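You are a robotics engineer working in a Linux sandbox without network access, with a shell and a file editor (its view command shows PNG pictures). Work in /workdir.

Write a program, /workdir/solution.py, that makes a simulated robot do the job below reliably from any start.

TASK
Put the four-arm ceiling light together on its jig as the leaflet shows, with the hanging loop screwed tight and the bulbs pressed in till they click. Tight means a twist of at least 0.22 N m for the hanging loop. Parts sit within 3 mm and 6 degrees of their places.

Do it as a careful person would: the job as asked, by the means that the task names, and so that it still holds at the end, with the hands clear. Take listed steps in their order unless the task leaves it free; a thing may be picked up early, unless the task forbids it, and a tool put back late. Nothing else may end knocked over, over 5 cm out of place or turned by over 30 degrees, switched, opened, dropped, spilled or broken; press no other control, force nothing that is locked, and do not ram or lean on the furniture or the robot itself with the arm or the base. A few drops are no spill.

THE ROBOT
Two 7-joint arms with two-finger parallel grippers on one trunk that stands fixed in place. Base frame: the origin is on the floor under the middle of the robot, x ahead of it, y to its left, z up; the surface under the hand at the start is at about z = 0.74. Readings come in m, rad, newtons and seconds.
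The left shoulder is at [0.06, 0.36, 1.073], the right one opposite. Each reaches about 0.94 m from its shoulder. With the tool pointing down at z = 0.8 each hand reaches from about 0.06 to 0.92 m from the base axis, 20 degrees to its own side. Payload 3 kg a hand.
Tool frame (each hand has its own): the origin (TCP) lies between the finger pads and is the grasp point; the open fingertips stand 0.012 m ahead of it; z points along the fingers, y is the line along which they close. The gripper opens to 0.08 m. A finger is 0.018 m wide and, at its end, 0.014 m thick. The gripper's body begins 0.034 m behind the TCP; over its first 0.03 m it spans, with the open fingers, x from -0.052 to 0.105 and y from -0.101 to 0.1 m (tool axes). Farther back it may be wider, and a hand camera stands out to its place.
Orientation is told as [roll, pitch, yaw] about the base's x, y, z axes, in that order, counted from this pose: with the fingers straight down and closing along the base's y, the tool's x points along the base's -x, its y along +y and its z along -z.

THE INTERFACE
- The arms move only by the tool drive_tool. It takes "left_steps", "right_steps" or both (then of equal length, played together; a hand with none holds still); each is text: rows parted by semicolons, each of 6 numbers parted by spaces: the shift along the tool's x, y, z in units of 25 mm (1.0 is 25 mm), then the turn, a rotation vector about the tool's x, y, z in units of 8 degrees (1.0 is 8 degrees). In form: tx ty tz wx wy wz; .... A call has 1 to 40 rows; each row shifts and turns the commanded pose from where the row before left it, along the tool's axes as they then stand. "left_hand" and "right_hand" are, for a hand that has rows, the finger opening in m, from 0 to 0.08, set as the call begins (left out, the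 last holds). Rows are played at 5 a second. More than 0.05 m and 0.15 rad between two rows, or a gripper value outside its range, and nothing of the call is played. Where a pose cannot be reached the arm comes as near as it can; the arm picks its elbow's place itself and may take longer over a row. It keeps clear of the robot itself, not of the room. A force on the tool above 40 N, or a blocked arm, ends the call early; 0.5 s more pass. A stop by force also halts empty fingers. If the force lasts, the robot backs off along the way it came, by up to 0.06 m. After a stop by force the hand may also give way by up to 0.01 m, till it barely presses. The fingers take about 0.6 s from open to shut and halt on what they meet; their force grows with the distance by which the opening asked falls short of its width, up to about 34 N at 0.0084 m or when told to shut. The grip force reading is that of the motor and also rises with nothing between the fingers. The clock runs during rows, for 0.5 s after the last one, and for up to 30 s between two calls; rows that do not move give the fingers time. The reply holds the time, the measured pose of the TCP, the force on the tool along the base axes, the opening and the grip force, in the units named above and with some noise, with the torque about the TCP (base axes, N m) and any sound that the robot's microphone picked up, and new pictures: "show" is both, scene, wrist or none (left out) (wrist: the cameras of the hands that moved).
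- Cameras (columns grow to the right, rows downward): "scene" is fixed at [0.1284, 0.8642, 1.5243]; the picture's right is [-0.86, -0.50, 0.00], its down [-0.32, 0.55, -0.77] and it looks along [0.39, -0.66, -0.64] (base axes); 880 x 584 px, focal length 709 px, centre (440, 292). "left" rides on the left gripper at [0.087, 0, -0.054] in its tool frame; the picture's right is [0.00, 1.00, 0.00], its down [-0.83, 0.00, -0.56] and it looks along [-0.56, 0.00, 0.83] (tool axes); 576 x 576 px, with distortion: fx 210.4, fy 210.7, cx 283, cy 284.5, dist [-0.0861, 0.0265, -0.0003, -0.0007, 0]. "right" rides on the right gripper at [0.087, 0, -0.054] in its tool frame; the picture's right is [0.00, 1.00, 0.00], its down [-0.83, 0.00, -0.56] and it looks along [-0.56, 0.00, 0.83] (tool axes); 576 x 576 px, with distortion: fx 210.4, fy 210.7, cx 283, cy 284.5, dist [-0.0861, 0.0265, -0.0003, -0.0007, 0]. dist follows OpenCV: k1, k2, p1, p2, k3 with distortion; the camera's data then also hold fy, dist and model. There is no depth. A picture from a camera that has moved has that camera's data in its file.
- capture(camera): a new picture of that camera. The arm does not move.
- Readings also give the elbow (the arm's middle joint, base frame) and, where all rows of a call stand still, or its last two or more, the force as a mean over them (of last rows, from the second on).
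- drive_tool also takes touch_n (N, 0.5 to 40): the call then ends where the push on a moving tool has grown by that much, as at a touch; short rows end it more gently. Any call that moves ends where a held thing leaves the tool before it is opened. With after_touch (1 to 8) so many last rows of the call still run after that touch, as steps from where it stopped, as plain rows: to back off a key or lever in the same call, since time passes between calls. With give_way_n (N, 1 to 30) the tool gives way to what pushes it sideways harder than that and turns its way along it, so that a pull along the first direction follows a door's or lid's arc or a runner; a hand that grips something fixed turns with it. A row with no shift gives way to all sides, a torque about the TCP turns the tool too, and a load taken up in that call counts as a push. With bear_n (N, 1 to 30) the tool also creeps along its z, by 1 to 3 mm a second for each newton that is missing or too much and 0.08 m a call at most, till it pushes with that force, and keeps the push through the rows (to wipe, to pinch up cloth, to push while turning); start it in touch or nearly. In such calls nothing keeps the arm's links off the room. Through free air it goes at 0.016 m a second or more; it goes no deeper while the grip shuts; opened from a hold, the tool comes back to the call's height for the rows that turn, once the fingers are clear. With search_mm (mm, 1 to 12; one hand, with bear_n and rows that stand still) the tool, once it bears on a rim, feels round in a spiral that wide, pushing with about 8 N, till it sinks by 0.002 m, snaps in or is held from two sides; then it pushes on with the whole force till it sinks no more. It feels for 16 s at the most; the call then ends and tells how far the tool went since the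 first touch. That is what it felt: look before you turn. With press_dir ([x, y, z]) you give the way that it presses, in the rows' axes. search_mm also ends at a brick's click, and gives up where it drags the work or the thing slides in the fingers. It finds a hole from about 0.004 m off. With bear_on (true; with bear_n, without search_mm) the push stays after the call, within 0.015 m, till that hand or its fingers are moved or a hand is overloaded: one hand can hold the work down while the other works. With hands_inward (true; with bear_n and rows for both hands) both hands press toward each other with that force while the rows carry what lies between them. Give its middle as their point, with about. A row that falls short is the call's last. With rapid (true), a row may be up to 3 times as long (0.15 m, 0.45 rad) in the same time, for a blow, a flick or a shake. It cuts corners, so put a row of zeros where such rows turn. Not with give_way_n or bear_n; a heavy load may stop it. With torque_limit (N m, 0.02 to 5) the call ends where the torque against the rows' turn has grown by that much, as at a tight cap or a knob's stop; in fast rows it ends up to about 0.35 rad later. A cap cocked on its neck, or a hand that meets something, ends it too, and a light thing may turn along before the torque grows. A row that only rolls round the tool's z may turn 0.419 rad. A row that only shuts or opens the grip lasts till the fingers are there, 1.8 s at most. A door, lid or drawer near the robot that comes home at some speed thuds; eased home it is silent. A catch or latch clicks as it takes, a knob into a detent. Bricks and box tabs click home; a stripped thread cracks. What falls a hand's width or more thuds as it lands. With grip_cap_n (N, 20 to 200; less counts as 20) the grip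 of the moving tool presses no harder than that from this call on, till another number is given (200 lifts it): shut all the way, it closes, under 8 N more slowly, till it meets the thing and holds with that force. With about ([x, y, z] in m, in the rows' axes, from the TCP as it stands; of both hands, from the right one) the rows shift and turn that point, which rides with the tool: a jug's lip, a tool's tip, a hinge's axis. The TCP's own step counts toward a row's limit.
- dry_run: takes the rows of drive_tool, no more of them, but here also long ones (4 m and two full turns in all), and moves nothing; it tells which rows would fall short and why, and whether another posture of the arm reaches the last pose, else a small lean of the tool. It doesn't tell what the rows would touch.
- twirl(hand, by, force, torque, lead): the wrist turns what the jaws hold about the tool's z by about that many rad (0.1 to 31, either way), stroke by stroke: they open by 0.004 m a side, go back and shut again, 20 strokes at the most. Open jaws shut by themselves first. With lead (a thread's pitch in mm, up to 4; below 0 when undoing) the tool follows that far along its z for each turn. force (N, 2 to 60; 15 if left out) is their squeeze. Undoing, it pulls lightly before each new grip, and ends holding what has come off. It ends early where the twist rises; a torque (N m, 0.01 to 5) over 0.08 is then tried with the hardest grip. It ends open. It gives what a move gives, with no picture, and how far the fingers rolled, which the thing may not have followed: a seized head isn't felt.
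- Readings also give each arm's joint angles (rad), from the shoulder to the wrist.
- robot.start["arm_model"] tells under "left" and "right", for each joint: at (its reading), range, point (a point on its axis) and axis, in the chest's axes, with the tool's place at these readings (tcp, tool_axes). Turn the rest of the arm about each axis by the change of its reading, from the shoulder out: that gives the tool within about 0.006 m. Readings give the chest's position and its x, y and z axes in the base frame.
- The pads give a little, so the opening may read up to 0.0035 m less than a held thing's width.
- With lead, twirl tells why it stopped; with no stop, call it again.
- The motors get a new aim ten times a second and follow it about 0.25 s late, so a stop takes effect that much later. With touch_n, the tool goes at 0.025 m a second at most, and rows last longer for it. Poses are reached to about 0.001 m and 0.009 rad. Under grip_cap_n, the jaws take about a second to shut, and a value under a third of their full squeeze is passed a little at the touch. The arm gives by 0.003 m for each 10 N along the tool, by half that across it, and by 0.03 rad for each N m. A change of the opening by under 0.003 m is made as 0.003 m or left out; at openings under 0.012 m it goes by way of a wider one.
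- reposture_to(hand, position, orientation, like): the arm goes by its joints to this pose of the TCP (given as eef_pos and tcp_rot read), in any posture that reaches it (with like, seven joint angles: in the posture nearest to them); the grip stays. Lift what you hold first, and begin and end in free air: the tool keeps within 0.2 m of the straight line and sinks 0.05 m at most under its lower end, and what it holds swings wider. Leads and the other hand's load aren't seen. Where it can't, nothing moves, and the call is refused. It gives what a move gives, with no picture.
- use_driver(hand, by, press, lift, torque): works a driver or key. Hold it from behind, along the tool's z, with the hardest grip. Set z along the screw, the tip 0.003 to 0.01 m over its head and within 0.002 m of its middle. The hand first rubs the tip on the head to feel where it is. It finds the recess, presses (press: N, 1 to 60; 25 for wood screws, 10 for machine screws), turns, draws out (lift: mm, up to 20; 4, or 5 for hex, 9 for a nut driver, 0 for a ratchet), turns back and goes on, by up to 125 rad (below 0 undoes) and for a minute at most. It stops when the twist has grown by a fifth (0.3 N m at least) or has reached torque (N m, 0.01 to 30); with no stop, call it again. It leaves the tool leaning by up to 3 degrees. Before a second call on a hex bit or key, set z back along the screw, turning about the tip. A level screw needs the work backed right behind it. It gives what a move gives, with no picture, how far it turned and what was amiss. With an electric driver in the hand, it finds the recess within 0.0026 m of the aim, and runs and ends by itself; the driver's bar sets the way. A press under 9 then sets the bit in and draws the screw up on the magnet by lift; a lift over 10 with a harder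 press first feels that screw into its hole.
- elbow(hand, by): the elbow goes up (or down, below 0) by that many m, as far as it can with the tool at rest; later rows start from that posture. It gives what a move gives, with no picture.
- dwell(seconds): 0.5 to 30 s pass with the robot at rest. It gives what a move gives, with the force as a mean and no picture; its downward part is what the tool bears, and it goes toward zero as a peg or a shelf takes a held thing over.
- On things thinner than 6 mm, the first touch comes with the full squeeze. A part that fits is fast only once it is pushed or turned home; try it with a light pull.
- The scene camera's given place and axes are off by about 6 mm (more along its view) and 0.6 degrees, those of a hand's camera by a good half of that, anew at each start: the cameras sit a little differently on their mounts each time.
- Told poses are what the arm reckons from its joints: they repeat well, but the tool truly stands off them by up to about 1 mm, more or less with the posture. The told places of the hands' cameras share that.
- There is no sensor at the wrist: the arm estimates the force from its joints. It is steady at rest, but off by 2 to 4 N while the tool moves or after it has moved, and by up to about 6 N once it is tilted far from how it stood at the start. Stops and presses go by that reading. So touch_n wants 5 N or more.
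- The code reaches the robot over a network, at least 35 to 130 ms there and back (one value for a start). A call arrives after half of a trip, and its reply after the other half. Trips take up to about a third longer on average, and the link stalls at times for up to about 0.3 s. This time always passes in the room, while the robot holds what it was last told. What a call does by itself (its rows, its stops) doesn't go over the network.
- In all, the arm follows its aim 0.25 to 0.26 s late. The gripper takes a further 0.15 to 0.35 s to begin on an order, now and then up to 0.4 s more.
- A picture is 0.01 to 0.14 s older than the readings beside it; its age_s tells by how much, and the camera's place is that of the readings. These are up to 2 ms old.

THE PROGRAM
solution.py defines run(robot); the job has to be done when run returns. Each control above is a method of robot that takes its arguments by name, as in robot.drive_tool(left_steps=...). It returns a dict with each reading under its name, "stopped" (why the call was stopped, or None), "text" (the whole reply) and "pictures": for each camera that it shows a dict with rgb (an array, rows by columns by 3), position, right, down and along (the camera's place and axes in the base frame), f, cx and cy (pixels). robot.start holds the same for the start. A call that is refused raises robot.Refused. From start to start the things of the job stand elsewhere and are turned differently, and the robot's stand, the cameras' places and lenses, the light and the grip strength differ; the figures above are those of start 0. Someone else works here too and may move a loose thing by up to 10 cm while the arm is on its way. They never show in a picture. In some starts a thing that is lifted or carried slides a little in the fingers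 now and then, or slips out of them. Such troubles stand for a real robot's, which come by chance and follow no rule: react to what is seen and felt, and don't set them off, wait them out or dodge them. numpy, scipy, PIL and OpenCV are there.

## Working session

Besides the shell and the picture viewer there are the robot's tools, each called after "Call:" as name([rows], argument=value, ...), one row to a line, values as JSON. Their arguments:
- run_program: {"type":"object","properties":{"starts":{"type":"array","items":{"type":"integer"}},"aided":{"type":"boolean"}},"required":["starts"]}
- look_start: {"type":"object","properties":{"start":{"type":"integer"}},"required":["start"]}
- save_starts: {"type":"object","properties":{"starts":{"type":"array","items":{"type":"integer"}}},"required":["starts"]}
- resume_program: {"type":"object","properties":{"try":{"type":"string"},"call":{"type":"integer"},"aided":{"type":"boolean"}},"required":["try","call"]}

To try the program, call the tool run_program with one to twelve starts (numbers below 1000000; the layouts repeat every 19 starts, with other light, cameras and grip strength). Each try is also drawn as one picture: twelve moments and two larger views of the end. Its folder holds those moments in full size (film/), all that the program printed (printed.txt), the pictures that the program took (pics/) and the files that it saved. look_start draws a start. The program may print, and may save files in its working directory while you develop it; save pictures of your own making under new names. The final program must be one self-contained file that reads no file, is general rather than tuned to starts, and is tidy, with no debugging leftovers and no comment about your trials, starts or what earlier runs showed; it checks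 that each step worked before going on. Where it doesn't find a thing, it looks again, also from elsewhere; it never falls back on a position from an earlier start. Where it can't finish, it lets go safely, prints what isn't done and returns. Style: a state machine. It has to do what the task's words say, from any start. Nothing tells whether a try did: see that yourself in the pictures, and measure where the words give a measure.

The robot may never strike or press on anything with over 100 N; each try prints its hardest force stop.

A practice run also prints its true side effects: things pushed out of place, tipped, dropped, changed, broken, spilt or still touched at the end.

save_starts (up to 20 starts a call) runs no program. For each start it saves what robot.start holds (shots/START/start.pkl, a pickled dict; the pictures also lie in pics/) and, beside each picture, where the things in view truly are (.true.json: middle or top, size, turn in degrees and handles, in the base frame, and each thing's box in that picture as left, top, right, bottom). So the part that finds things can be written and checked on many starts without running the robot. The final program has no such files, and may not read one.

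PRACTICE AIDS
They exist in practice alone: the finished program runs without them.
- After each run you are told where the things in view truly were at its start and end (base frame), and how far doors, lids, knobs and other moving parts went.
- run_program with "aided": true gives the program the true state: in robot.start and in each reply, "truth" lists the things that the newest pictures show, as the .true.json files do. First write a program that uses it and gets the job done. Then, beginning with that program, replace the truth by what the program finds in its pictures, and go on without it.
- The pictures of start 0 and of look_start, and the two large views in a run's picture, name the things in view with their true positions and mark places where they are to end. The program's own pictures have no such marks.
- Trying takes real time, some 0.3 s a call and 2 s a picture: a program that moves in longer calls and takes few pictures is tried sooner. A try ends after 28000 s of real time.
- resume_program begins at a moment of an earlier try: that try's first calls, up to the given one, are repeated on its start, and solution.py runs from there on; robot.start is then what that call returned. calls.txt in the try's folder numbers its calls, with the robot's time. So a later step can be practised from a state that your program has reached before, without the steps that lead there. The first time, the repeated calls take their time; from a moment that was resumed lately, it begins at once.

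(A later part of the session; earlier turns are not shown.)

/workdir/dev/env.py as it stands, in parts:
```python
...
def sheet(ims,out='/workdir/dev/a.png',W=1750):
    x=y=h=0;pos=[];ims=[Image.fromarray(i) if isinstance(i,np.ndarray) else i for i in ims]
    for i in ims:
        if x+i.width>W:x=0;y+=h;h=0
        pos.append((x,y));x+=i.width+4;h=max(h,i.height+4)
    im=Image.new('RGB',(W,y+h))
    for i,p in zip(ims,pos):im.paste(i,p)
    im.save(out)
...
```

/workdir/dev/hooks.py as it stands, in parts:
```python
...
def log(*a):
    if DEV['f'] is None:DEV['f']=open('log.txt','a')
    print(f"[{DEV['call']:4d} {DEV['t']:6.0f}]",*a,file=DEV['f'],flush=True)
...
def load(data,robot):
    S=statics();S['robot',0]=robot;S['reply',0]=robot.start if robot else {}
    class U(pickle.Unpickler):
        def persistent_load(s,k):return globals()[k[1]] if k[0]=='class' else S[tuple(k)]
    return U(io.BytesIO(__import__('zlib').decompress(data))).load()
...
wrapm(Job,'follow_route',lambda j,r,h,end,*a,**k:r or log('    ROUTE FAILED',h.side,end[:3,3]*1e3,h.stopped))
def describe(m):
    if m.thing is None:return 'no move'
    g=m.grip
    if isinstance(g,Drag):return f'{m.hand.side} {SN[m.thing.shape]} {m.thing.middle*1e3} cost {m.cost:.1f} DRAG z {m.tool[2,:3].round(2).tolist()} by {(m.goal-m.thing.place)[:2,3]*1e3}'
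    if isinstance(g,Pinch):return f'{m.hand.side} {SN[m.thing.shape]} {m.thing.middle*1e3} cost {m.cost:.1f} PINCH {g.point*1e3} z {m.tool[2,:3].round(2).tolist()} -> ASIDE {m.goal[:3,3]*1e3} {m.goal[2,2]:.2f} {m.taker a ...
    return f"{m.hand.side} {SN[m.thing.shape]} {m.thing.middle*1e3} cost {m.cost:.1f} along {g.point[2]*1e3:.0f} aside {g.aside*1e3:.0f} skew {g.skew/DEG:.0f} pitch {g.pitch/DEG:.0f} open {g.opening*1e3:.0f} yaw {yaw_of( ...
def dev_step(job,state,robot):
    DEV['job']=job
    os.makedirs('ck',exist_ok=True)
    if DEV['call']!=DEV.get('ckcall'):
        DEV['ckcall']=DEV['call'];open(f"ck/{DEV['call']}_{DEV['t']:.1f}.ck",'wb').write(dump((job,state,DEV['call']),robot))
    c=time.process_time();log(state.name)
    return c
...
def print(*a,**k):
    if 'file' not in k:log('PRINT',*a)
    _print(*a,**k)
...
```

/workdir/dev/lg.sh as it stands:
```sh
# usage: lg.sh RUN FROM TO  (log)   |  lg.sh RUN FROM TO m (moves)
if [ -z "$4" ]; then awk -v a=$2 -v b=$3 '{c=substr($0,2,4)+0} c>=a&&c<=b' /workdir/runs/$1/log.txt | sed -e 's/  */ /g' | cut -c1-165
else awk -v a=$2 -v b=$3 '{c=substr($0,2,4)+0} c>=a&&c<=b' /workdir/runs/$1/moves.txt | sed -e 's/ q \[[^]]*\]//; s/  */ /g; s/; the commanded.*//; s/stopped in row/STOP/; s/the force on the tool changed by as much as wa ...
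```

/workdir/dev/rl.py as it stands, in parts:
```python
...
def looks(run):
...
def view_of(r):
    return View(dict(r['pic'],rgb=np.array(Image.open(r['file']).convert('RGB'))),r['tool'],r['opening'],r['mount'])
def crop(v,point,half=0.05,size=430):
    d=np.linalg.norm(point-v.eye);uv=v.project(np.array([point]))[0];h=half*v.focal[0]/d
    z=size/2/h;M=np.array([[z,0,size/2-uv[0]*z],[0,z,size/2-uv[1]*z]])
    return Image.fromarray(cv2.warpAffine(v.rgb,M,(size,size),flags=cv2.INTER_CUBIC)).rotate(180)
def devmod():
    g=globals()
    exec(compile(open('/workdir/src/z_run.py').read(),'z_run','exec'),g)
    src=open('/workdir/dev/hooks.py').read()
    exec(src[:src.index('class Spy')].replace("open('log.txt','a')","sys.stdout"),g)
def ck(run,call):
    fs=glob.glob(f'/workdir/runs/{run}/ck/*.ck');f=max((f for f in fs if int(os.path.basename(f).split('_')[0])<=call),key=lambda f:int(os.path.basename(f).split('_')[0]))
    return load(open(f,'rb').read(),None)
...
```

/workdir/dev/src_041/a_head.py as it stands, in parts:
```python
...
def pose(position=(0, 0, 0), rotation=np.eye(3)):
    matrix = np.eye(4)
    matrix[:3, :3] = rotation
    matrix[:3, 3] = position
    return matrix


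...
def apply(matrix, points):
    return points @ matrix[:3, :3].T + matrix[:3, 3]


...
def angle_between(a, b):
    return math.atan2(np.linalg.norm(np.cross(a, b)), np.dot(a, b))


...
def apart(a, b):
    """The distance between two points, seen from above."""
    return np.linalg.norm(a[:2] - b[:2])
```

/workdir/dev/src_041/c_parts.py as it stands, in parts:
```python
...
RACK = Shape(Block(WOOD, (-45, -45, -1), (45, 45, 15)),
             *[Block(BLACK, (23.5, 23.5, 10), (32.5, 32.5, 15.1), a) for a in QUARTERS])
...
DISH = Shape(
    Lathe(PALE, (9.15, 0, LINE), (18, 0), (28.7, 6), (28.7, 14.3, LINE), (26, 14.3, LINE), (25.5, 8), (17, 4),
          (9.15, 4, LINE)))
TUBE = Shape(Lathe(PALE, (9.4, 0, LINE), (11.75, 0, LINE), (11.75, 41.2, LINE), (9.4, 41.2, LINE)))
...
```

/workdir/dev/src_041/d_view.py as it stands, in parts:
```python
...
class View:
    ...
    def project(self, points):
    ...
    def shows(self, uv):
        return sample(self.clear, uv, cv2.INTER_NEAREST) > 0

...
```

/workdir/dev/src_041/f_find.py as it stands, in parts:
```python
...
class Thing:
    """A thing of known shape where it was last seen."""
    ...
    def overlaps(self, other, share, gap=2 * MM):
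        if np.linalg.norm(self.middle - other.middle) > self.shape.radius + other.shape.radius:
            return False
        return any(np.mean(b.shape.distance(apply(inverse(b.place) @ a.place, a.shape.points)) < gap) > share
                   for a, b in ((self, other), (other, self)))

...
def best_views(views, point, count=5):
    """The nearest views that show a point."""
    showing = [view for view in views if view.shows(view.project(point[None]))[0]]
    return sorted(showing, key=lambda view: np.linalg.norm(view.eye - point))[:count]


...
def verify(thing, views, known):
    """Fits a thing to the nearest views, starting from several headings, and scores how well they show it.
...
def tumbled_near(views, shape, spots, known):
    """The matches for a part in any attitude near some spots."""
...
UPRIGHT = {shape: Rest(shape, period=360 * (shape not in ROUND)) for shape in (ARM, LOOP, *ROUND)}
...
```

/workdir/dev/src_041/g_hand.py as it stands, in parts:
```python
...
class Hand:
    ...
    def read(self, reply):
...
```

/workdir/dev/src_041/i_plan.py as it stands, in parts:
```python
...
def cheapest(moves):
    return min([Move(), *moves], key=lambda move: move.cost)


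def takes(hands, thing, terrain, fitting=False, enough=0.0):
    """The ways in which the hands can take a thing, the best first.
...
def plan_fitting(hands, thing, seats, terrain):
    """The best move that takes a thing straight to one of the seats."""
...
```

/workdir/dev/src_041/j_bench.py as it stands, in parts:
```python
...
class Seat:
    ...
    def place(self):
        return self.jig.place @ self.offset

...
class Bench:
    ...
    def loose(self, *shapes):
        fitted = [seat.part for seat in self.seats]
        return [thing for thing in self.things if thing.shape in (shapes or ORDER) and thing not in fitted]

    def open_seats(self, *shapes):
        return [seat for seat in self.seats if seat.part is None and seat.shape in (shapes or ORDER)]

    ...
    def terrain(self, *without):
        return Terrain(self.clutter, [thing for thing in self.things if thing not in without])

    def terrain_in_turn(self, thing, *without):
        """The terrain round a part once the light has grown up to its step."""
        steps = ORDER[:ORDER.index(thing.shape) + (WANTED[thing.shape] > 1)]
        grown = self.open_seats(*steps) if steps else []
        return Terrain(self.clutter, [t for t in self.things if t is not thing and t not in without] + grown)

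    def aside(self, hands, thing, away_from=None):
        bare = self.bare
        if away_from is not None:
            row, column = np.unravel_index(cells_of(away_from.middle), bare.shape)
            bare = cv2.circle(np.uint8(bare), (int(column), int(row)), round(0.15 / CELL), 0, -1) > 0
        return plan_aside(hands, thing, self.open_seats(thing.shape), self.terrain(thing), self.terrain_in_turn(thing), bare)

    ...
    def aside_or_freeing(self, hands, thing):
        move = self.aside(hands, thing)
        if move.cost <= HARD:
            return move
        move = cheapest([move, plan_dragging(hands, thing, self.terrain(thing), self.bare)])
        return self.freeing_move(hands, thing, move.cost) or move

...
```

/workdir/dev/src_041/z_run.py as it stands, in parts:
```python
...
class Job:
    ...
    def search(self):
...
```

```bash
cd /workdir && cat src/h_space.py; sed -n 58,125p src/i_plan.py
```

```text
# -------------------------------------------------------------- free space

CELL = 2 * MM
MAP_LOW, MAP_HIGH = np.array([0.28, -0.92]), np.array([1.12, 0.92])
MARGINS = np.array([0, 2, 4, 6, 10, 16, 24]) * MM
CARD_SLOPE = 2.4    # a leaflet leans back: its rise for each unit behind its foot
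SILL = 0.985        # from this far ahead on, the window sill may overhang the bench


def disc(radius):
    return cv2.getStructuringElement(cv2.MORPH_ELLIPSE, (2 * radius + 1,) * 2)


def cells_of(points):
    """Indices into the flattened maps of the bench."""
    rows, columns = np.rint((MAP_HIGH - MAP_LOW) / CELL).astype(int)
    i = np.clip((points[..., 0] - MAP_LOW[0]) / CELL + 0.5, 0, rows - 1).astype(np.int32)
    return i * columns + np.clip((points[..., 1] - MAP_LOW[1]) / CELL + 0.5, 0, columns - 1).astype(np.int32)


def map_clutter(views, known):
    """Two maps of the bench: the heights of the things of unknown shape, and where the bench is bare."""
    def layers(things, heights):
        depths = [view.free_depth(things) for view in views]
        return agreement(views, depths, MAP_LOW, MAP_HIGH - CELL, heights, 2 * CELL)

    def opened(mask):
        return cv2.morphologyEx(np.uint8(mask), cv2.MORPH_OPEN, np.ones((3, 3))) > 0

    _, in_view = next(layers([], [0.0]))
    ground, _ = next(layers(known, [4 * MM]))
    standing = opened((ground[..., 3] > 65) | (in_view < 0.1))
    bare = ~standing & (cv2.blur(ground[..., BLACK], (5, 5)) < 100)
    across = MAP_LOW[1] + np.arange(bare.shape[1]) * 2 * CELL
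    bare &= (across < max(thing.middle[1] for thing in known)) & (across > min(thing.middle[1] for thing in known))
    top = np.zeros(standing.shape, np.float32)
    heights = np.array([4, 14, 24, 34, 46, 60, 80, 100, 120, 140, 165, 190, 220, 250, 280, 300]) * MM
    for (mean, weights), above in zip(layers(known, heights[:-1]), heights[1:]):
        foreign = np.where(weights < 0.1, 255, mean[..., 3])
        standing = opened(standing & (foreign > 100))
        top[standing & (foreign > 170)] = above
    top = cv2.morphologyEx(top, cv2.MORPH_OPEN, np.ones((3, 3)))
    _, _, boxes, _ = cv2.connectedComponentsWithStats(np.uint8(opened(ground[..., 3] > 120))[:180])
    for column, row, wide, deep, _ in boxes[1:]:
        if wide * 2 * CELL > 0.25 and deep * 2 * CELL > 0.04 and row > 25:
            area = slice(row - 2, None), slice(column, column + wide)
            card = ground[area][..., 3] > 120
            foot = ndimage.grey_opening(np.pad(opened(card).argmax(0), 20, constant_values=len(card)), 21)[20:-20]
            behind = (np.arange(len(card))[:, None] - foot + 0.5) * 2 * CELL
            top[area] = np.clip(behind * CARD_SLOPE, 0, heights[-1])
    top[0] = 0
    top = cv2.dilate(top, np.ones((3, 3)))
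    ahead = MAP_LOW[0] + np.arange(len(top)) * 2 * CELL
    top = np.maximum(top, np.float32(np.interp(ahead, [SILL + 0.06, SILL + 0.08], [0.075, 0.3]) * (ahead > SILL))[:, None])
    return [np.kron(coarse, np.ones((2, 2), coarse.dtype)) for coarse in (top, bare)]


def box_points(low, high, step):
    return Block(WOOD, low, high).surface(step * MM).astype(np.float32)


def ball_points(radius, count):
    height = np.linspace(-1, 1, count)
    angle = np.arange(count) * math.pi * (3 - math.sqrt(5))
    ring = np.sqrt(1 - height ** 2)
    return radius * np.c_[ring * np.cos(angle), ring * np.sin(angle), height]


@functools.lru_cache
def finger_points(opening):
    """Points on the surface of both fingers, in the tool frame."""
    sections = finger_sections(opening)
    weights = [[(1 - a) * (1 - b), (1 - a) * b, a * b, a * (1 - b)]
               for a in np.linspace(0, 1, 6) for b in np.linspace(0, 1, 5)]
    rim = np.array([w for w in weights if min(w) == 0])
    shares = np.linspace(0, 1, 5)[1:, None, None, None, None]
    slices = (sections[:, :-1] * (1 - shares) + sections[:, 1:] * shares).reshape(-1, 4, 3)
    return np.vstack([*(weights @ sections[:, 0]), *(rim @ slices)]).astype(np.float32)


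HAND_POINTS = np.vstack([
    box_points((-21, -102, -70), (21, 102, -34), 6),        # the gripper's body
    box_points((-24, -101, -160), (24, 101, -70), 10),
    box_points((-26, -50, -65), (26, 50, -36), 8),
    box_points((-32, -40, -105), (32, 40, -65), 10),
    box_points((-54, -18, -84), (-26, 18, -44), 7),         # its plug
    box_points((32, -8, -98), (76, 8, -70), 7),             # the camera's bracket
    box_points((76, -15, -85), (114, 15, -48), 7),          # the camera
    *[circle(48 * MM, -depth * MM, 12 * MM)[0].astype(np.float32) for depth in range(104, 200, 12)]])
LINK_POINTS = ball_points(48 * MM, 40).astype(np.float32)
LEEWAY = 0.06       # rad that the joints stay from their limits
SKIRT = 0.17        # how far a load keeps from the middle of the light on its way
OTHER_ARM = np.array([(0.06, 0.36), (0.30, 0.60)])      # its shoulder and its parked hand


class Terrain:
    """A map of heights.  What is clear of it can also be lifted straight up.

    With a ceiling, it leaves out what overhangs the bench above that height."""

    def __init__(self, clutter, things, ceiling=np.inf):
        self.clutter, self.things = clutter, things
        top = np.where(clutter > 0, BENCH + clutter, 0).astype(np.float32)
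        for thing in things:
            points = apply(thing.place, thing.shape.points)
            points = points[points[:, 2] < ceiling]
            np.maximum.at(top.reshape(-1), cells_of(points), points[:, 2])
        top = cv2.morphologyEx(top, cv2.MORPH_CLOSE, np.ones((3, 3)))
        self.top = top
        self.grown = [cv2.dilate(top, disc(round(margin / CELL))).ravel() + np.float32(margin) for margin in MARGINS]

    def room(self, points):
        """The margin that each set of points keeps from everything on the bench; below 0 if none."""
        cells, heights = cells_of(points), points[..., 2]
        room, going = np.full(len(points), -1.0), np.arange(len(points))
        for margin, top in zip(MARGINS, self.grown):
            going = going[(heights[going] > top[cells[going]]).all(1)]
            room[going] = margin
        return room

    def overhangs(self, thing):
        """Whether a thing lies partly under something that it would meet if it were lifted."""
        points = apply(thing.place, thing.shape.points)
        return np.mean(self.top.ravel()[cells_of(points)] > points[:, 2] + 0.03) > 0.02


def carried(tools, points):
    """Points of the tool frame at many poses of the tool."""
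    tools = tools.astype(np.float32)
    return points.astype(np.float32) @ tools[:, :3, :3].transpose(0, 2, 1) + tools[:, None, :3, 3]


def tightness(room):
    return np.where(room < 0, np.inf, (6 * MM / (room + 2 * MM)) ** 2)


def crowding(tools, terrain, near=None, seats=None, lean=66 * DEG):
    """How little room the hand has at each pose.

    near: the fingers and their load, in the tool frame.
    seats: for each pose, the spot on the light round which the parts are made to pass the hand.
    lean: how far the hand may lean from the vertical."""
    cost = np.where(tools[:, 2, 2] <= -math.cos(lean), 0.0, np.inf)
    for which in np.array_split(np.arange(len(tools)), len(tools) // 200 + 1):
        if near is not None:
            cost[which] += tightness(terrain.room(carried(tools[which], near)))
        which = which[cost[which] < np.inf]
        body = carried(tools[which], HAND_POINTS)
        if seats is not None:
            body[np.linalg.norm(body[..., :2] - seats[which, None, :2].astype(np.float32), axis=-1) < 36 * MM, 2] = 9
        cost[which] += np.where(body[..., 2].min(1) > BENCH + 4 * MM, 2 * tightness(terrain.room(body)), np.inf)
    return cost


def links_clear(chain, postures, terrain, berth):
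    """Whether the links of an arm keep off the bench and the things on it, and give the other arm a berth."""
    tools, joints, _ = chain.forward(postures)
    flange, wrist, elbow = tools[:, :3, 3] - 0.2 * tools[:, :3, 2], joints[:, 5], joints[:, 3]
    middles = np.stack([flange, *[wrist + (elbow - wrist) * k / 5 for k in range(4)]], 1)
    links = (middles[:, :, None].astype(np.float32) + LINK_POINTS).reshape(len(postures), -1, 3)
    clear = (terrain.room(links) == MARGINS[-1]) & (links[..., 2].min(1) > BENCH + 0.03)
    for spot in OTHER_ARM * [1, -np.sign(chain.points[0, 1])]:
        clear &= np.linalg.norm(middles[..., :2] - spot, axis=-1).min(1) > berth
    return clear


def strain(hand, tools, terrain, costs):
    """Adds to the costs of poses how near the joints come to their limits, and how often the hand has failed there.

    Rules out those where a link is in the way."""
    going, total = np.flatnonzero(costs < np.inf), np.full(len(tools), np.inf)
    if len(going):
        angles, leeway = hand.chain.solve(tools[going])
        clear = (leeway > LEEWAY) & links_clear(hand.chain, angles, terrain, 0.3)
        total[going[clear]] = costs[going[clear]] + (0.15 / leeway[clear]) ** 2
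    for failed in hand.failures:
        total += 3 * (np.abs(tools - failed) < [0.3, 0.3, 0.3, 0.015]).all((1, 2))
    return total


def route(chain, start, end, terrain, near):
    """Poses that lead up from start, across as low as is safe, and down to end; or None."""
    floor = max(min(start[2, 3], end[2, 3]), BENCH + 0.07)
    heights = np.arange(floor, max(floor + 0.01, BENCH + 0.43), 0.035)
    ends = [pose(np.r_[tool[:2, 3], max(height, tool[2, 3])], tool[:3, :3]) for tool in (start, end) for height in heights]
    angles, leeway = (each.reshape(2, len(heights), -1) for each in chain.solve(ends))
    if leeway[1, 0, 0] < 0:
        return None
    least = np.minimum(leeway[:, 0, 0] - 0.01, LEEWAY)
    best, best_cost = None, np.inf
    for k, height in enumerate(heights):
        tops = [np.flatnonzero(np.cumprod(leeway[side, :k + 1, 0] > least[side]))[-1] for side in (0, 1)]
        first, last = angles[0, tops[0]], angles[1, tops[1]]
        middle = chain.forward((first + last)[None] / 2)[0][0]
        middle[2, 3] = max(middle[2, 3], height)
        for pull in (0, 0.15):
            via, via_leeway = chain.solve([shifted(middle, -pull * level(heading(middle[:3, 3] - chain.points[0])))])
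            if via_leeway[0] < max(least.min(), 0):
                continue
            postures = np.vstack([np.linspace(a, b, math.ceil(np.abs(b - a) @ JOINT_STEPS) + 2)
                                  for a, b in ((first, via[0]), (via[0], last))])
            path = chain.forward(postures)[0]
            nearest_limit = max(min(leeway[0, tops[0], 0], via_leeway[0], leeway[1, tops[1], 0]), LEEWAY)
            cost = crowding(path, terrain, near, lean=math.pi).max() + (0.15 / nearest_limit) ** 2
            cost += 1.5 * (height - floor) + 2 * pull
            over_bench = carried(path, near)[..., 2].min() > BENCH + 0.015
            if cost < best_cost and over_bench and links_clear(chain, postures, terrain, 0.26).all():
                best, best_cost = [ends[tops[0]], *path[1:-1], ends[len(heights) + tops[1]], end], cost
        if best_cost < 1.5 * (height - floor) + 0.45:
            break
    return best


def skirting(hand, path, terrain, near, centre):
    """The same route bent round the near side of the light, where there is room, so that a load cannot fall into it."""
    fine = np.array(stepped(path[:-1], 4 * MM, 0.02))
    points = fine[:, :3, 3]
    x, y = (points - centre)[:, :2].T
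    radii, bearings = np.hypot(x, y), np.arctan2(y, -x)[[0, -1]]
    if radii.min() > min(radii[0], radii[-1], SKIRT - 0.03) - 0.01:
        return path
    way, shoulder = 1 if bearings[1] > bearings[0] else -1, hand.chain.points[0]
    for skirt, rise in itertools.product((SKIRT, SKIRT - 0.04), (0, 0.035, 0.07)):
        tangents = bearings + [way, -way] * np.maximum(np.arccos(np.minimum(skirt / radii[[0, -1]], 1)), 0.4)
        arc = [centre + skirt * level(math.pi - bearing) for bearing in np.arange(*tangents, way * 0.2)]
        corners = np.array([points[0], *arc, points[-1]])[:, :2]
        gone = np.r_[0, np.cumsum(np.linalg.norm(np.diff(corners, axis=0), axis=1))]
        tools = []
        for share in np.linspace(0, 1, max(len(path), math.ceil(gone[-1] / 0.022))):
            k = round(share * (len(fine) - 1))
            spot = np.r_[[np.interp(share * gone[-1], gone, axis) for axis in corners.T], points[k, 2] + rise]
            tools.append(pose(spot, turn(Z * (heading(spot - shoulder) - heading(points[k] - shoulder))) @ fine[k, :3, :3]))
        tools = np.array(tools)
        if strain(hand, tools, terrain, crowding(tools, terrain, near, lean=math.pi))[1:-1].max() < 1.5:
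            return [*tools, path[-1]]
    return path


def lowered(hand, path, terrain, near):
    """The same route as low over the bench as is safe, so that a load cannot fall far."""
    drops = np.arange(0, 0.3, 0.012)
    tools = np.array([shifted(tool, -Z * drop) for tool in path[:-1] for drop in drops])
    costs = crowding(tools, terrain, near, lean=math.pi)
    costs[(costs > 0.23) | (carried(tools, near)[..., 2].min(1) < BENCH + 0.025)] = np.inf
    costs = strain(hand, tools, terrain, costs).reshape(-1, len(drops))
    safe = (costs < np.inf) & (costs < costs[:, :1] + 0.3)
    points = tools[::len(drops), :3, 3]
    heights = ndimage.maximum_filter1d(points[:, 2] - drops[np.cumprod(safe[:, 1:], 1).sum(1)], 3)
    heights = (heights - 0.025 * np.abs(np.subtract.outer(*[np.arange(len(points))] * 2))).max(1)
    return [shifted(tool, Z * min(height - tool[2, 3], 0)) for tool, height in zip(path, heights)] + path[-1:]


JOINT_STEPS = np.array([22, 18, 0, 14, 7, 7, 7])    # poses on a route for each rad of a joint
        rotations = rotations[(rotations[:, 2, 2] < -0.5) & (np.abs(rotations[:, 2, 1]) < 0.6)]
        point = apply(place, self.point)
        tips = (rotations[:, 2] @ finger_sections(self.opening).reshape(-1, 3).T).min(1)
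        raised = np.maximum(BENCH + self.tips - tips - point[2], 0)[:, None]
        on_pads = (np.abs(raised * rotations[:, 2]) < [11 * MM, 3 * MM, 11 * MM]).all(1)
        tools = [pose(origin, rotation) for origin, rotation in zip(point + Z * raised[on_pads], rotations[on_pads])]
        return np.reshape([tool for tool in tools if self.passes(inverse(tool) @ place)], (-1, 4, 4))

    def passes(self, hold):
        """Whether the open hand slides over the part without touching it."""
        x, y, z = apply(hold, self.shape.points).T
        fingers = (np.abs(x) < 13 * MM) & (np.abs(y) > self.opening / 2 - MM) & (z < 15 * MM)
        return not np.any(fingers | (z < np.where(np.abs(x) < 29 * MM, -31 * MM, -41 * MM)))

    def trouble(self, tool, thing, terrain):
        way = np.array([self.backed_off(tool, HOVER * share) for share in (0.25, 0.5, 1)])
        return crowding(way, terrain, finger_points(self.opening)).max()

    def follow(self, tool, before, place):
        return place @ inverse(before) @ tool

    def backed_off(self, tool, by):
        return tool @ pose(-Z * by)


class Drag(Grip):
    """No grip at all: the shut fingertips press on top of a low part to drag it."""

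    def __init__(self):
        super().__init__(0, 0, 0, 0, 5, False)

    def tools(self, points):
        """Poses in which the tips rest on the top of a part, or on either end of its ridge."""
        ridge = points[points[:, 2] > points[:, 2].max() - 4 * MM]
        top = ridge[ridge[:, 2] > ridge[:, 2].max() - MM].mean(0)
        along = (ridge - top) @ np.linalg.svd(ridge - ridge.mean(0), full_matrices=False)[2][0]
        ends = [max(ridge[side > side.max() - 5 * MM], key=lambda point: point[2]) for side in (along, -along)]
        tips, tools = finger_sections(0)[:, 0].reshape(-1, 3), []
        for yaw, pitch, roll in itertools.product(YAWS, (*LEANS, 55, 62), (0, -22, 22)):
            rotation = tool_rotation(yaw, pitch * DEG) @ turn(X * roll * DEG)
            corners = tips @ rotation.T
            lowest = corners[corners[:, 2] < corners[:, 2].min() + MM].mean(0)
            tools += [(pose(point - lowest, rotation), 1.5 * (point is not top) + 2 * (roll != 0)) for point in (top, *ends)]
        return map(np.array, zip(*tools))

    def follow(self, tool, before, place):
        return shifted(tool, (place - before)[:3, 3])


HOVER = 0.07    # the distance from which a part is measured before it is taken
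LEANS = (0, -20, 20, -35, 35, 45)
SLIGHT = (0, -12, 12)
YAWS = np.arange(24) * 15 * DEG


def grips(along, width, cost=0.0, pitches=LEANS, fitting=(), **how):
    """Grips at several pitches, with wide and narrow gaps between the open fingers and the part."""
    upright = fitting[0] if fitting else 0
    return [Grip(along, width, pitch, gap, cost + extra + 0.4 * ((pitch - upright * (pitch in fitting)) / 35) ** 2,
                 pitch in fitting, **how)
            for pitch in pitches for gap, extra in ((7, 0), (3.5, 0.8), (2, 2.5))]


def mirrored(along, width, cost, pitches=LEANS, aside=0, skew=0, square=0, tips=2):
    return [grip for sign in (-1, 1)
            for grip in grips(along, width, cost, pitches, aside=sign * aside, skew=square + sign * skew, tips=tips)]
```

```bash
cd /workdir && cat > dev/v8.py <<'E'
exec(open('/workdir/dev/rl.py').read())
ims=[]
L=looks('042_start106');p=np.array([.575,.07,.79])
for c in L:
    if 393<c<480:
        v=view_of(L[c])
        if v.shows(v.project(p[None]))[0] and np.linalg.norm(v.eye-p)<.3 and len(ims)<9: print(c);ims.append(crop(v,p,0.08,330))
sheet(ims,W=1000)
E
python dev/v8.py; python - <<'E'
exec(open('/workdir/dev/rl.py').read())
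L=looks('042_start106')
for c in (395,410,416,423,430,461):
    print(c,[(t['name'],np.round(np.array(t['centre'])*1e3).tolist(),t['tilt']) for t in L[c]['truth'] if 'dish' in t['name']])
E
```

```text
395
403
405
410
416
461
463
468
470
395 [('glass dish', [410.0, 173.0, 747.0], 0), ('glass dish', [569.0, 61.0, 811.0], 0), ('glass dish', [565.0, 87.0, 767.0], 77), ('glass dish', [732.0, -101.0, 811.0], 0)]
410 [('glass dish', [569.0, -100.0, 811.0], 0), ('glass dish', [569.0, 61.0, 811.0], 0), ('glass dish', [565.0, 87.0, 767.0], 77), ('glass dish', [732.0, -101.0, 811.0], 0)]
416 [('glass dish', [569.0, -100.0, 811.0], 0), ('glass dish', [569.0, 61.0, 811.0], 0), ('glass dish', [565.0, 87.0, 767.0], 77), ('glass dish', [732.0, -101.0, 811.0], 0)]
423 [('glass dish', [569.0, -100.0, 811.0], 0), ('glass dish', [571.0, 54.0, 849.0], 51), ('glass dish', [731.0, 63.0, 877.0], 3), ('glass dish', [732.0, -101.0, 811.0], 0)]
430 [('glass dish', [569.0, -100.0, 811.0], 0), ('glass dish', [571.0, 54.0, 849.0], 52), ('glass dish', [731.0, 62.0, 811.0], 0), ('glass dish', [732.0, -101.0, 811.0], 0)]
461 [('glass dish', [569.0, -100.0, 811.0], 0), ('glass dish', [610.0, 45.0, 767.0], 70), ('glass dish', [731.0, 62.0, 811.0], 0), ('glass dish', [732.0, -101.0, 811.0], 0)]
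```

View /workdir/dev/a.png

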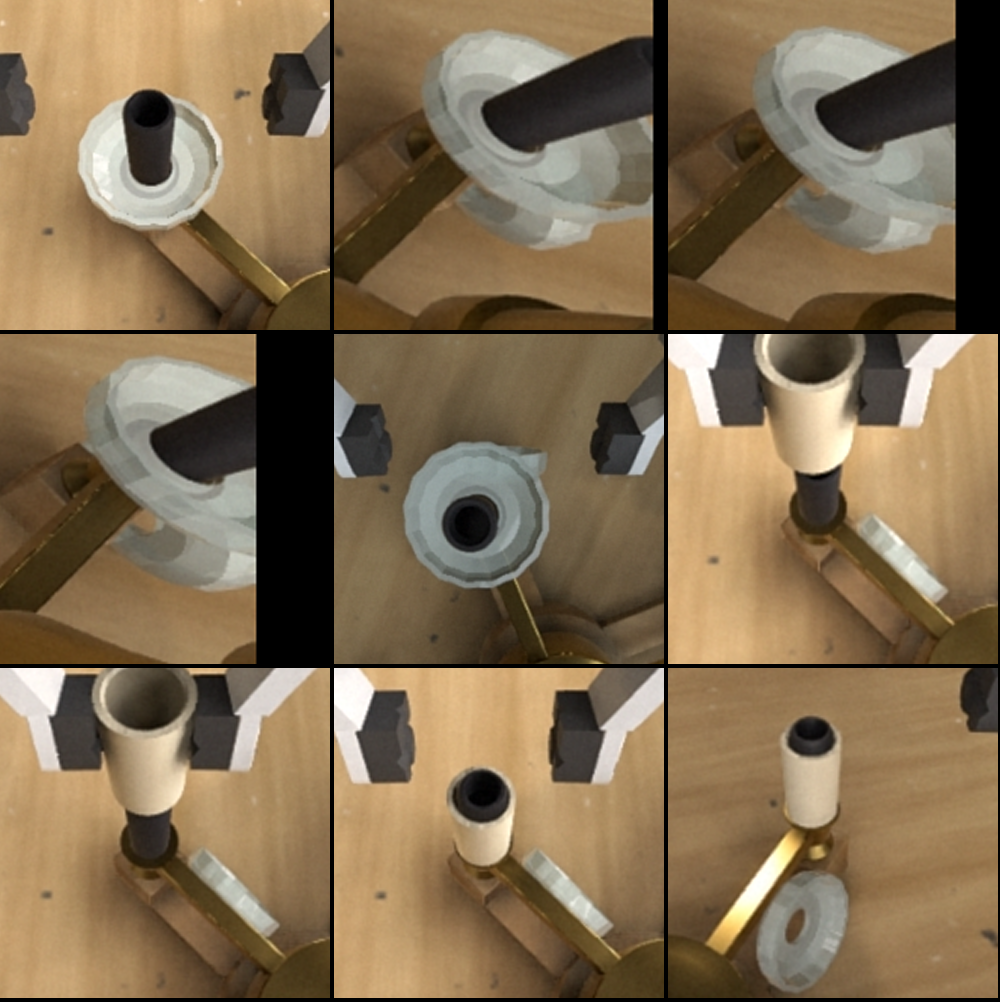

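```bash
cd /workdir && cat > dev/t45.py <<'E'
exec(open('/workdir/dev/rl.py').read())
for c in (332,345,380):
    job,state,call=ck('042_start106',c);print(state,call)
    b=job.bench;H=job.hands
    t=min(b.loose(DISH),key=lambda t:apart(t.middle,np.array([.565,.087,0])))
    print(t.middle*1e3,t in b.open_to_the_end)
    print('later',describe(cheapest(takes(H,t,b.terrain_in_turn(t)))) if 0 else cheapest(takes(H,t,b.terrain_in_turn(t))).cost,'now',cheapest(takes(H,t,b.terrain(t))).cost)
    print('aside',describe(b.aside(H,t)))
    print('fit',describe(plan_fitting(H,t,b.open_seats(DISH),b.terrain(t))))
    print('aof',describe(b.aside_or_freeing(H,t)))
E
python dev/t45.py; sh dev/lg.sh 042_start106 468 560 | grep -v settle | grep -E "NOTE|PRINT|missing|MOVE|SEARCH|SURVEY|DISH" | head -40
```

```text
State.CHOOSE 332
[564.7  87.7 766.1] False
later 19.303074233424137 now 2.303074233424138
[ 468 1386] PRINT The candle tube is not seen on its seat.
[ 468 1386] SEARCH
[ 474 1412] support DISH [ 731. -100.5 810.6] 0.64 ERR [-1. 0.5 -0.6] tilt 0.4/0
[ 474 1412] support DISH [568.6 61. 810.9] 0.14 ERR [-41.4 16. 43.8] tilt 0.1/70
[ 474 1412] support DISH [730.7 62.8 810.7] 0.66 ERR [-0.3 0.8 -0.4] tilt 0.4/0
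[ 474 1412] support DISH [ 568.2 -100. 811. ] 0.6 ERR [-0.8 -0. -0.1] tilt 0.1/0
[ 474 1412] NOTE tumbled DISH 3 (array([612. , 49.3, 764.8]), np.float64(0.54), 'ERR [ 2.1 4.3 -2.2] tilt 112.4/70') cpu 7
[ 474 1412] NOTE tumbled TUBE 3 None cpu 4
[ 482 1456] support DISH [ 731.5 -100.8 810.6] 0.67 ERR [-0.5 0.2 -0.6] tilt 0.4/0
[ 482 1456] support DISH [730.7 62.7 810.7] 0.7 ERR [-0.3 0.7 -0.4] tilt 0.4/0
[ 482 1456] support DISH [ 568.3 -100.1 811. ] 0.61 ERR [-0.7 -0.1 -0.1] tilt 0.1/0
[ 482 1456] support DISH [613.6 48.9 767.6] 0.55 ERR [3.7 4. 0.7] tilt 111.0/70
[ 482 1456] NOTE tumbled TUBE 6 (array([826. , 44.4, 751.6]), np.float64(0.33), 'ERR [ 92. 234.3 -8.4] tilt 88.0/0') cpu 5
[ 482 1456] missing {'TUBE': 1} cal 2 cpu 25.2
[ 482 1456] SEARCH
[ 489 1495] support DISH [ 731.2 -100.6 810.6] 0.6 ERR [-0.8 0.4 -0.6] tilt 0.4/0
[ 489 1495] support DISH [730.2 62.9 810.7] 0.66 ERR [-0.8 0.9 -0.4] tilt 0.4/0
[ 489 1495] NOTE tumbled TUBE 3 (array([825.1, 46. , 753. ]), np.float64(0.37), 'ERR [ 91.2 235.9 -7. ] tilt 87.6/0') cpu 4
[ 508 1585] support DISH [ 730.7 -103. 810.6] 0.53 ERR [-1.3 -2. -0.6] tilt 0.4/0
[ 508 1585] support DISH [729.9 60.7 810.7] 0.63 ERR [-1.1 -1.3 -0.4] tilt 0.4/0
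[ 508 1585] support DISH [568.2 -99.7 811. ] 0.44 ERR [-0.8 0.3 -0.1] tilt 0.1/0
[ 508 1585] support DISH [613.4 48.1 769.2] 0.46 ERR [3.5 3.2 2.3] tilt 113.6/70
[ 508 1585] NOTE tumbled TUBE 9 (array([826.1, 46. , 750.8]), np.float64(0.36), 'ERR [ 92.1 236.1 -9.2] tilt 84.5/0') cpu 4
[ 508 1585] missing {'TUBE': 1} cal 2 cpu 15.3
[ 508 1585] SURVEY
[ 549 1754] support DISH [ 731.1 -100.3 810.6] 0.53 ERR [-0.9 0.7 -0.6] tilt 0.4/0
[ 549 1754] support DISH [730.4 60. 810.7] 0.59 ERR [-0.6 -2. -0.4] tilt 0.4/0
[ 549 1754] support DISH [568.1 -99.8 811. ] 0.67 ERR [-0.9 0.2 -0.1] tilt 0.1/0
[ 549 1754] support DISH [613.4 47.1 769. ] 0.45 ERR [3.5 2.2 2. ] tilt 111.3/70
[ 549 1754] NOTE tumbled TUBE 16 (array([ 822.6, -729.2, 751.4]), np.float64(0.42), 'ERR [ 200.6 -395.3 -8.6] tilt 91.7/0') cpu 6
[ 549 1754] missing {'TUBE': 1} cal 2 cpu 16.1
[ 549 1754] DISH [ 731.1 -100.3 810.6] 0.75 tilt 0
[ 549 1754] DISH [730.4 60. 810.7] 0.60 tilt 0
[ 549 1754] DISH [568.1 -99.8 811. ] 0.63 tilt 0
[ 549 1754] DISH [613.4 47.1 769. ] 0.54 tilt 111
[ 549 1754] SEARCH
[ 556 1799] NOTE tumbled TUBE 3 None cpu 4Traceback (most recent call last):
  File "/workdir/dev/t45.py", line 8, in <module>
    print('aside',describe(b.aside(H,t)))
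                  ^^^^^^^^
NameError: name 'describe' is not defined
```

```bash
cd /workdir && cat > dev/t46.py <<'E'
exec(open('/workdir/dev/rl.py').read())
job,state,call=ck('042_start99',452);print(state,call)
L=looks('042_start99');b=job.bench
p=np.array([.747,-.286,.775])
ims=[]
for m,n in ((437,443),(437,452),(466,504)):
    vs=[view_of(L[c]) for c in L if m<c<=n]
    rack=[t for t in b.things if t.shape is RACK][0]
    if not ims:
        for v in vs: ims.append(crop(v,p,0.07,330));
    spots=[apply(rack.place,np.array([x,y,.03])) for x in(-.03,0,.03) for y in (-.03,0,.03)]
    t0=time.process_time();f=tumbled_near(vs,TUBE,spots,b.things)
    print(len(vs),[(t.middle*1e3,round(t.score,2),round(math.degrees(angle_between(t.place[:3,2],Z)))) for t in f],time.process_time()-t0)
    t=Thing(UPRIGHT[TUBE],pose(p-Z*.02));verify(t,vs,b.things);print('direct',t.middle*1e3,t.score,t.overlaps(rack,.08))
sheet(ims,W=1000)
E
python dev/t46.py; cat src/d_view.py | sed -n 1,120p
```

```text
State.SEARCH 452
3 [(array([ 750.5, -279.7,  781.6]), np.float64(0.36), 37), (array([ 748.9, -291.7,  777. ]), np.float64(0.37), 16)] 6.216982814
direct [ 746.6 -287.   775.6] 0.5522265392605066 True
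6 [(array([ 755.6, -289.5,  785. ]), np.float64(0.33), 36), (array([ 746.5, -287. ,  775. ]), np.float64(0.61), 1)] 6.560853940000001
direct [ 746.5 -286.9  775.6] 0.5593812658097049 True
16 [(array([ 746.7, -287.1,  777.7]), np.float64(0.54), 1), (array([ 749.7, -277.5,  786.3]), np.float64(0.32), 40), (array([ 754.3, -282.3,  770.9]), np.float64(0.41), 20)] 6.572796073999999
direct [ 746.9 -287.   775.6] 0.5206766586803142 True


# ---------------------------------------------------------------- pictures

FAR = np.float32(9)


def sigmoid(x):
    return 0.5 + 0.5 * np.tanh(0.5 * x)


def blur(image, sigma):
    return cv2.GaussianBlur(image, (0, 0), sigma)


def sample(image, uv, how=cv2.INTER_LINEAR):
    """The image at any array of (column, row) positions."""
    flat = uv.reshape(-1, 2)
    padded = np.zeros((len(flat) // 1024 + 1, 1024, 2), np.float32)
    padded.reshape(-1, 2)[:len(flat)] = flat
    values = cv2.remap(image, padded, None, how, borderMode=cv2.BORDER_CONSTANT)
    return values.reshape(-1, *image.shape[2:])[:len(flat)].reshape(*uv.shape[:-1], *image.shape[2:])


class View:
    """One picture of a hand camera, with the pose of the tool at that time."""

    def __init__(self, picture, tool, opening, mount):
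        self.rgb = np.asarray(picture["rgb"], np.uint8)
        left, _, right = np.linalg.svd(np.array([picture[k] for k in ("right", "down", "along")]).T)
        self.told = pose(picture["position"], left @ right)
        self.focal = np.array([picture["f"], picture.get("fy", picture["f"])])
        self.centre = np.array([picture["cx"], picture["cy"]])
        self.lens = np.array(picture.get("dist", np.zeros(5)), float)
        self.tool, self.opening = tool, opening
        self.remount(mount)

    def remount(self, mount):
        """Corrects the camera's told place by the calibration of its mount."""
        self.frame = self.told @ mount
        self.eye = self.frame[:3, 3]
        self.clear = self.past_the_hand()

    def project(self, points):
        q = (points - self.eye.astype(points.dtype)) @ self.frame[:3, :3].astype(points.dtype)
        depth = np.maximum(q[..., 2], 1e-3)
        x, y = q[..., 0] / depth, q[..., 1] / depth
        k1, k2, p1, p2, k3 = self.lens.tolist()
        r2 = np.minimum(x * x + y * y, 6)
        gain = 1 + r2 * (k1 + r2 * (k2 + r2 * k3))
        u = x * gain + 2 * p1 * x * y + p2 * (r2 + 2 * x * x)
        v = y * gain + 2 * p2 * x * y + p1 * (r2 + 2 * y * y)
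        return np.stack([u * float(self.focal[0]) + float(self.centre[0]),
                         v * float(self.focal[1]) + float(self.centre[1])], -1)

    def rays(self, uv):
        camera = np.array([[self.focal[0], 0, self.centre[0]], [0, self.focal[1], self.centre[1]], [0, 0, 1]])
        flat = cv2.undistortPointsIter(uv.reshape(-1, 1, 2).astype(float), camera, self.lens, None, None,
                                       (cv2.TERM_CRITERIA_COUNT, 25, 0))[:, 0]
        return unit(np.c_[flat, np.ones(len(flat))] @ self.frame[:3, :3].T).reshape(*uv.shape[:-1], 3)

    def past_the_hand(self):
        """Mask of the pixels that the hand itself leaves free."""
        height, width = self.rgb.shape[:2]
        edge = self.project(apply(self.tool, np.array([[0.029, y, -0.032] for y in np.linspace(-0.1, 0.1, 21)])))
        hand = np.zeros((height, width), np.uint8)
        cv2.fillPoly(hand, [np.int32(np.vstack([edge, [[2 * width, 2 * height], [-width, 2 * height]]]))], 1)
        hand[:2], hand[:, :2], hand[:, -2:] = 1, 1, 1
        for finger in self.project(apply(self.tool, finger_sections(self.opening))):
            for corners in np.concatenate([finger[:-1], finger[1:]], 1):
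                cv2.fillConvexPoly(hand, cv2.convexHull(np.int32(np.round(corners))), 1)
        return 1 - cv2.dilate(hand, np.ones((3, 3)))

    def shows(self, uv):
        return sample(self.clear, uv, cv2.INTER_NEAREST) > 0

    def free_depth(self, things, alike=(BRASS, BLACK, PALE, WOOD), margin=2.5 * MM):
        """How far each pixel sees before it meets one of the things; 0 on the hand and on the colours given."""
        depth = self.clear.astype(np.float32) * FAR
        for thing in things:
            points = apply(thing.place, thing.shape.points)
            away, uv = np.linalg.norm(points - self.eye, axis=1), np.rint(self.project(points)).astype(int)
            inside = ((uv >= 0) & (uv < depth.shape[::-1])).all(1)
            if inside.any():
                size = min(15, math.ceil(margin * self.focal[0] / away.mean()))
                reach = np.where(np.isin(thing.shape.colours, alike), 0, away + 2 * margin).astype(np.float32)
                dots = np.full_like(depth, FAR)
                np.minimum.at(dots, (uv[inside, 1], uv[inside, 0]), reach[inside])
                depth = np.minimum(depth, cv2.erode(dots, np.ones((2 * size + 1,) * 2)))
        return depth

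    def against_bench(self):
        """Brightness, redness and yellowness of each pixel against the bare bench round it."""
        logs = np.log(blur(self.rgb.astype(np.float32), 0.7) + 6)
        red, green, blue = cv2.split(logs)
        tones = cv2.merge([(red + green) / 2, red - green, green - blue])
        small = np.ascontiguousarray(tones[2::4, 2::4])
        rows, columns = np.mgrid[2:tones.shape[0]:4, 2:tones.shape[1]:4]
        ray = self.rays(np.stack([columns, rows], -1))
        spot = self.eye + ray * ((BENCH - self.eye[2]) / np.minimum(ray[..., 2], -1e-3))[..., None]
        over = (self.clear[2::4, 2::4] > 0) & (np.abs(spot[..., 0] - 0.62) < 0.34) & (np.abs(spot[..., 1]) < 0.7)
        wooden = over & (small[..., 1] + small[..., 2] > 0.3)
        known = small[wooden] if wooden.sum() > 50 else small.reshape(-1, 3)
        usual = np.median(known[known[:, 0] >= np.percentile(known[:, 0], 30)], 0)
        bench = np.broadcast_to(usual, small.shape)
        for _ in range(3):
            off = (small - bench) / np.float32([0.45, 0.05, 0.08])
            weight = np.exp(-0.5 * (off * off).sum(-1, keepdims=True)) * self.clear[2::4, 2::4, None]
            bench = (blur(small * weight, 7) + 0.02 * usual) / (blur(weight, 7)[..., None] + 0.02)
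        return tones - cv2.resize(bench, tones.shape[1::-1])

    def colours(self):
        """How surely (0 to 255) each pixel is brass, black, pale, or of any colour but that of wood."""
        bright, red, yellow = cv2.split(self.against_bench())
        brass = sigmoid((yellow - 0.8 * red - 0.1) / 0.02)
        black = sigmoid((-bright - 0.62) / 0.08)
        grey = sigmoid((-yellow - red - 0.09) / 0.02)
        foreign = np.maximum.reduce([grey, sigmoid((red - 0.3) / 0.02), brass * sigmoid((bright + 0.9) / 0.08)])
        return np.uint8(cv2.merge([brass, black, grey * (1 - brass) * (1 - black), foreign]) * 255)
```

```bash
cd /workdir && cat >> dev/rl.py <<'E'
_h=open('/workdir/dev/hooks.py').read();exec(_h[_h.index('def describe'):_h.index('def dev_step')])
E
python dev/t45.py
```

```text
State.CHOOSE 332
[564.7  87.7 766.1] False
later 19.303074233424137 now 2.303074233424138
aside no move
fit right DISH [564.7  87.7 766.1] cost 2.5 along 10 aside 0 skew 0 pitch 45 open 71 yaw -246 -> SEAT [ 567.8 -101.2  804. ]
aof right DISH [440.2  79.9 747.1] cost 1.1 along 17 aside 0 skew 0 pitch 20 open 71 yaw 0 -> ASIDE [380. 260. 740.]
State.CHOOSE 345
[564.7  87.7 766.1] False
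later 19.303074233424137 now 2.303074233424138
aside no move
fit right DISH [564.7  87.7 766.1] cost 2.5 along 10 aside 0 skew 0 pitch 45 open 71 yaw -246 -> SEAT [ 567.8 -101.2  804. ]
aof no move
State.CHOOSE 380
[565.1  87.3 766.6] True
later 25.893083441475163 now 2.6156394060622294
aside no move
fit right DISH [565.1  87.3 766.6] cost 2.8 along 10 aside 0 skew 0 pitch 45 open 71 yaw -247 -> SEAT [ 567.8 -101.2  804. ]
aof right DISH [409.4 173.  747.1] cost 1.0 along 17 aside 0 skew 0 pitch 0 open 71 yaw -135 -> ASIDE [380. 260. 740.]
```

```bash
cd /workdir && cat > dev/v9.py <<'E'
exec(open('/workdir/dev/rl.py').read())
import re
ims=[]
for run in ('042_start99','042_start106'):
    L=looks(run)
    for l in open(f'/workdir/runs/{run}/log.txt'):
        m=re.search(r'NOTE tumbled TUBE \d+ \(array\(\[(.*?)\]\), np.float64\((.*?)\)',l)
        if m and float(m[2])>.41:
            p=np.array(eval(m[1]))/1e3;c=int(l[1:5]);print(run,c,p*1e3,m[2])
            vs=[view_of(L[k]) for k in L if c-40<k<=c and L[k]['file']]
            for v in best_views(vs,p,2):
                if len(ims)<9: ims.append(crop(v,p,0.15,330))
sheet(ims,W=1000)
ys=[]
for s in glob.glob('/workdir/shots/*/pics/000_scene.true.json'):
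    T=json.load(open(s));T=T if isinstance(T,list) else T['things']
    ys.append([round(min(t['centre'][1] for t in T),2),round(max(t['centre'][1] for t in T),2)])
print(ys)
E
python dev/v9.py
```

```text
042_start106 549 [ 822.6 -729.2  751.4] 0.42
042_start106 622 [ 824.2 -738.9  751.6] 0.43
042_start106 678 [ 833.5 -715.1  749.9] 0.47
[[-0.59, 0.33], [-0.41, 0.41], [-0.53, 0.34], [-0.35, 0.54], [-0.41, 0.31], [-0.4, 0.58], [-0.48, 0.41], [-0.35, 0.52], [-0.29, 0.62], [-0.5, 0.37], [-0.5, 0.43], [-0.37, 0.56], [-0.52, 0.35], [-0.41, 0.4], [-0.36, 0.57], [-0.47, 0.44], [-0.39, 0.42], [-0.38, 0.51], [-0.46, 0.41]]
```

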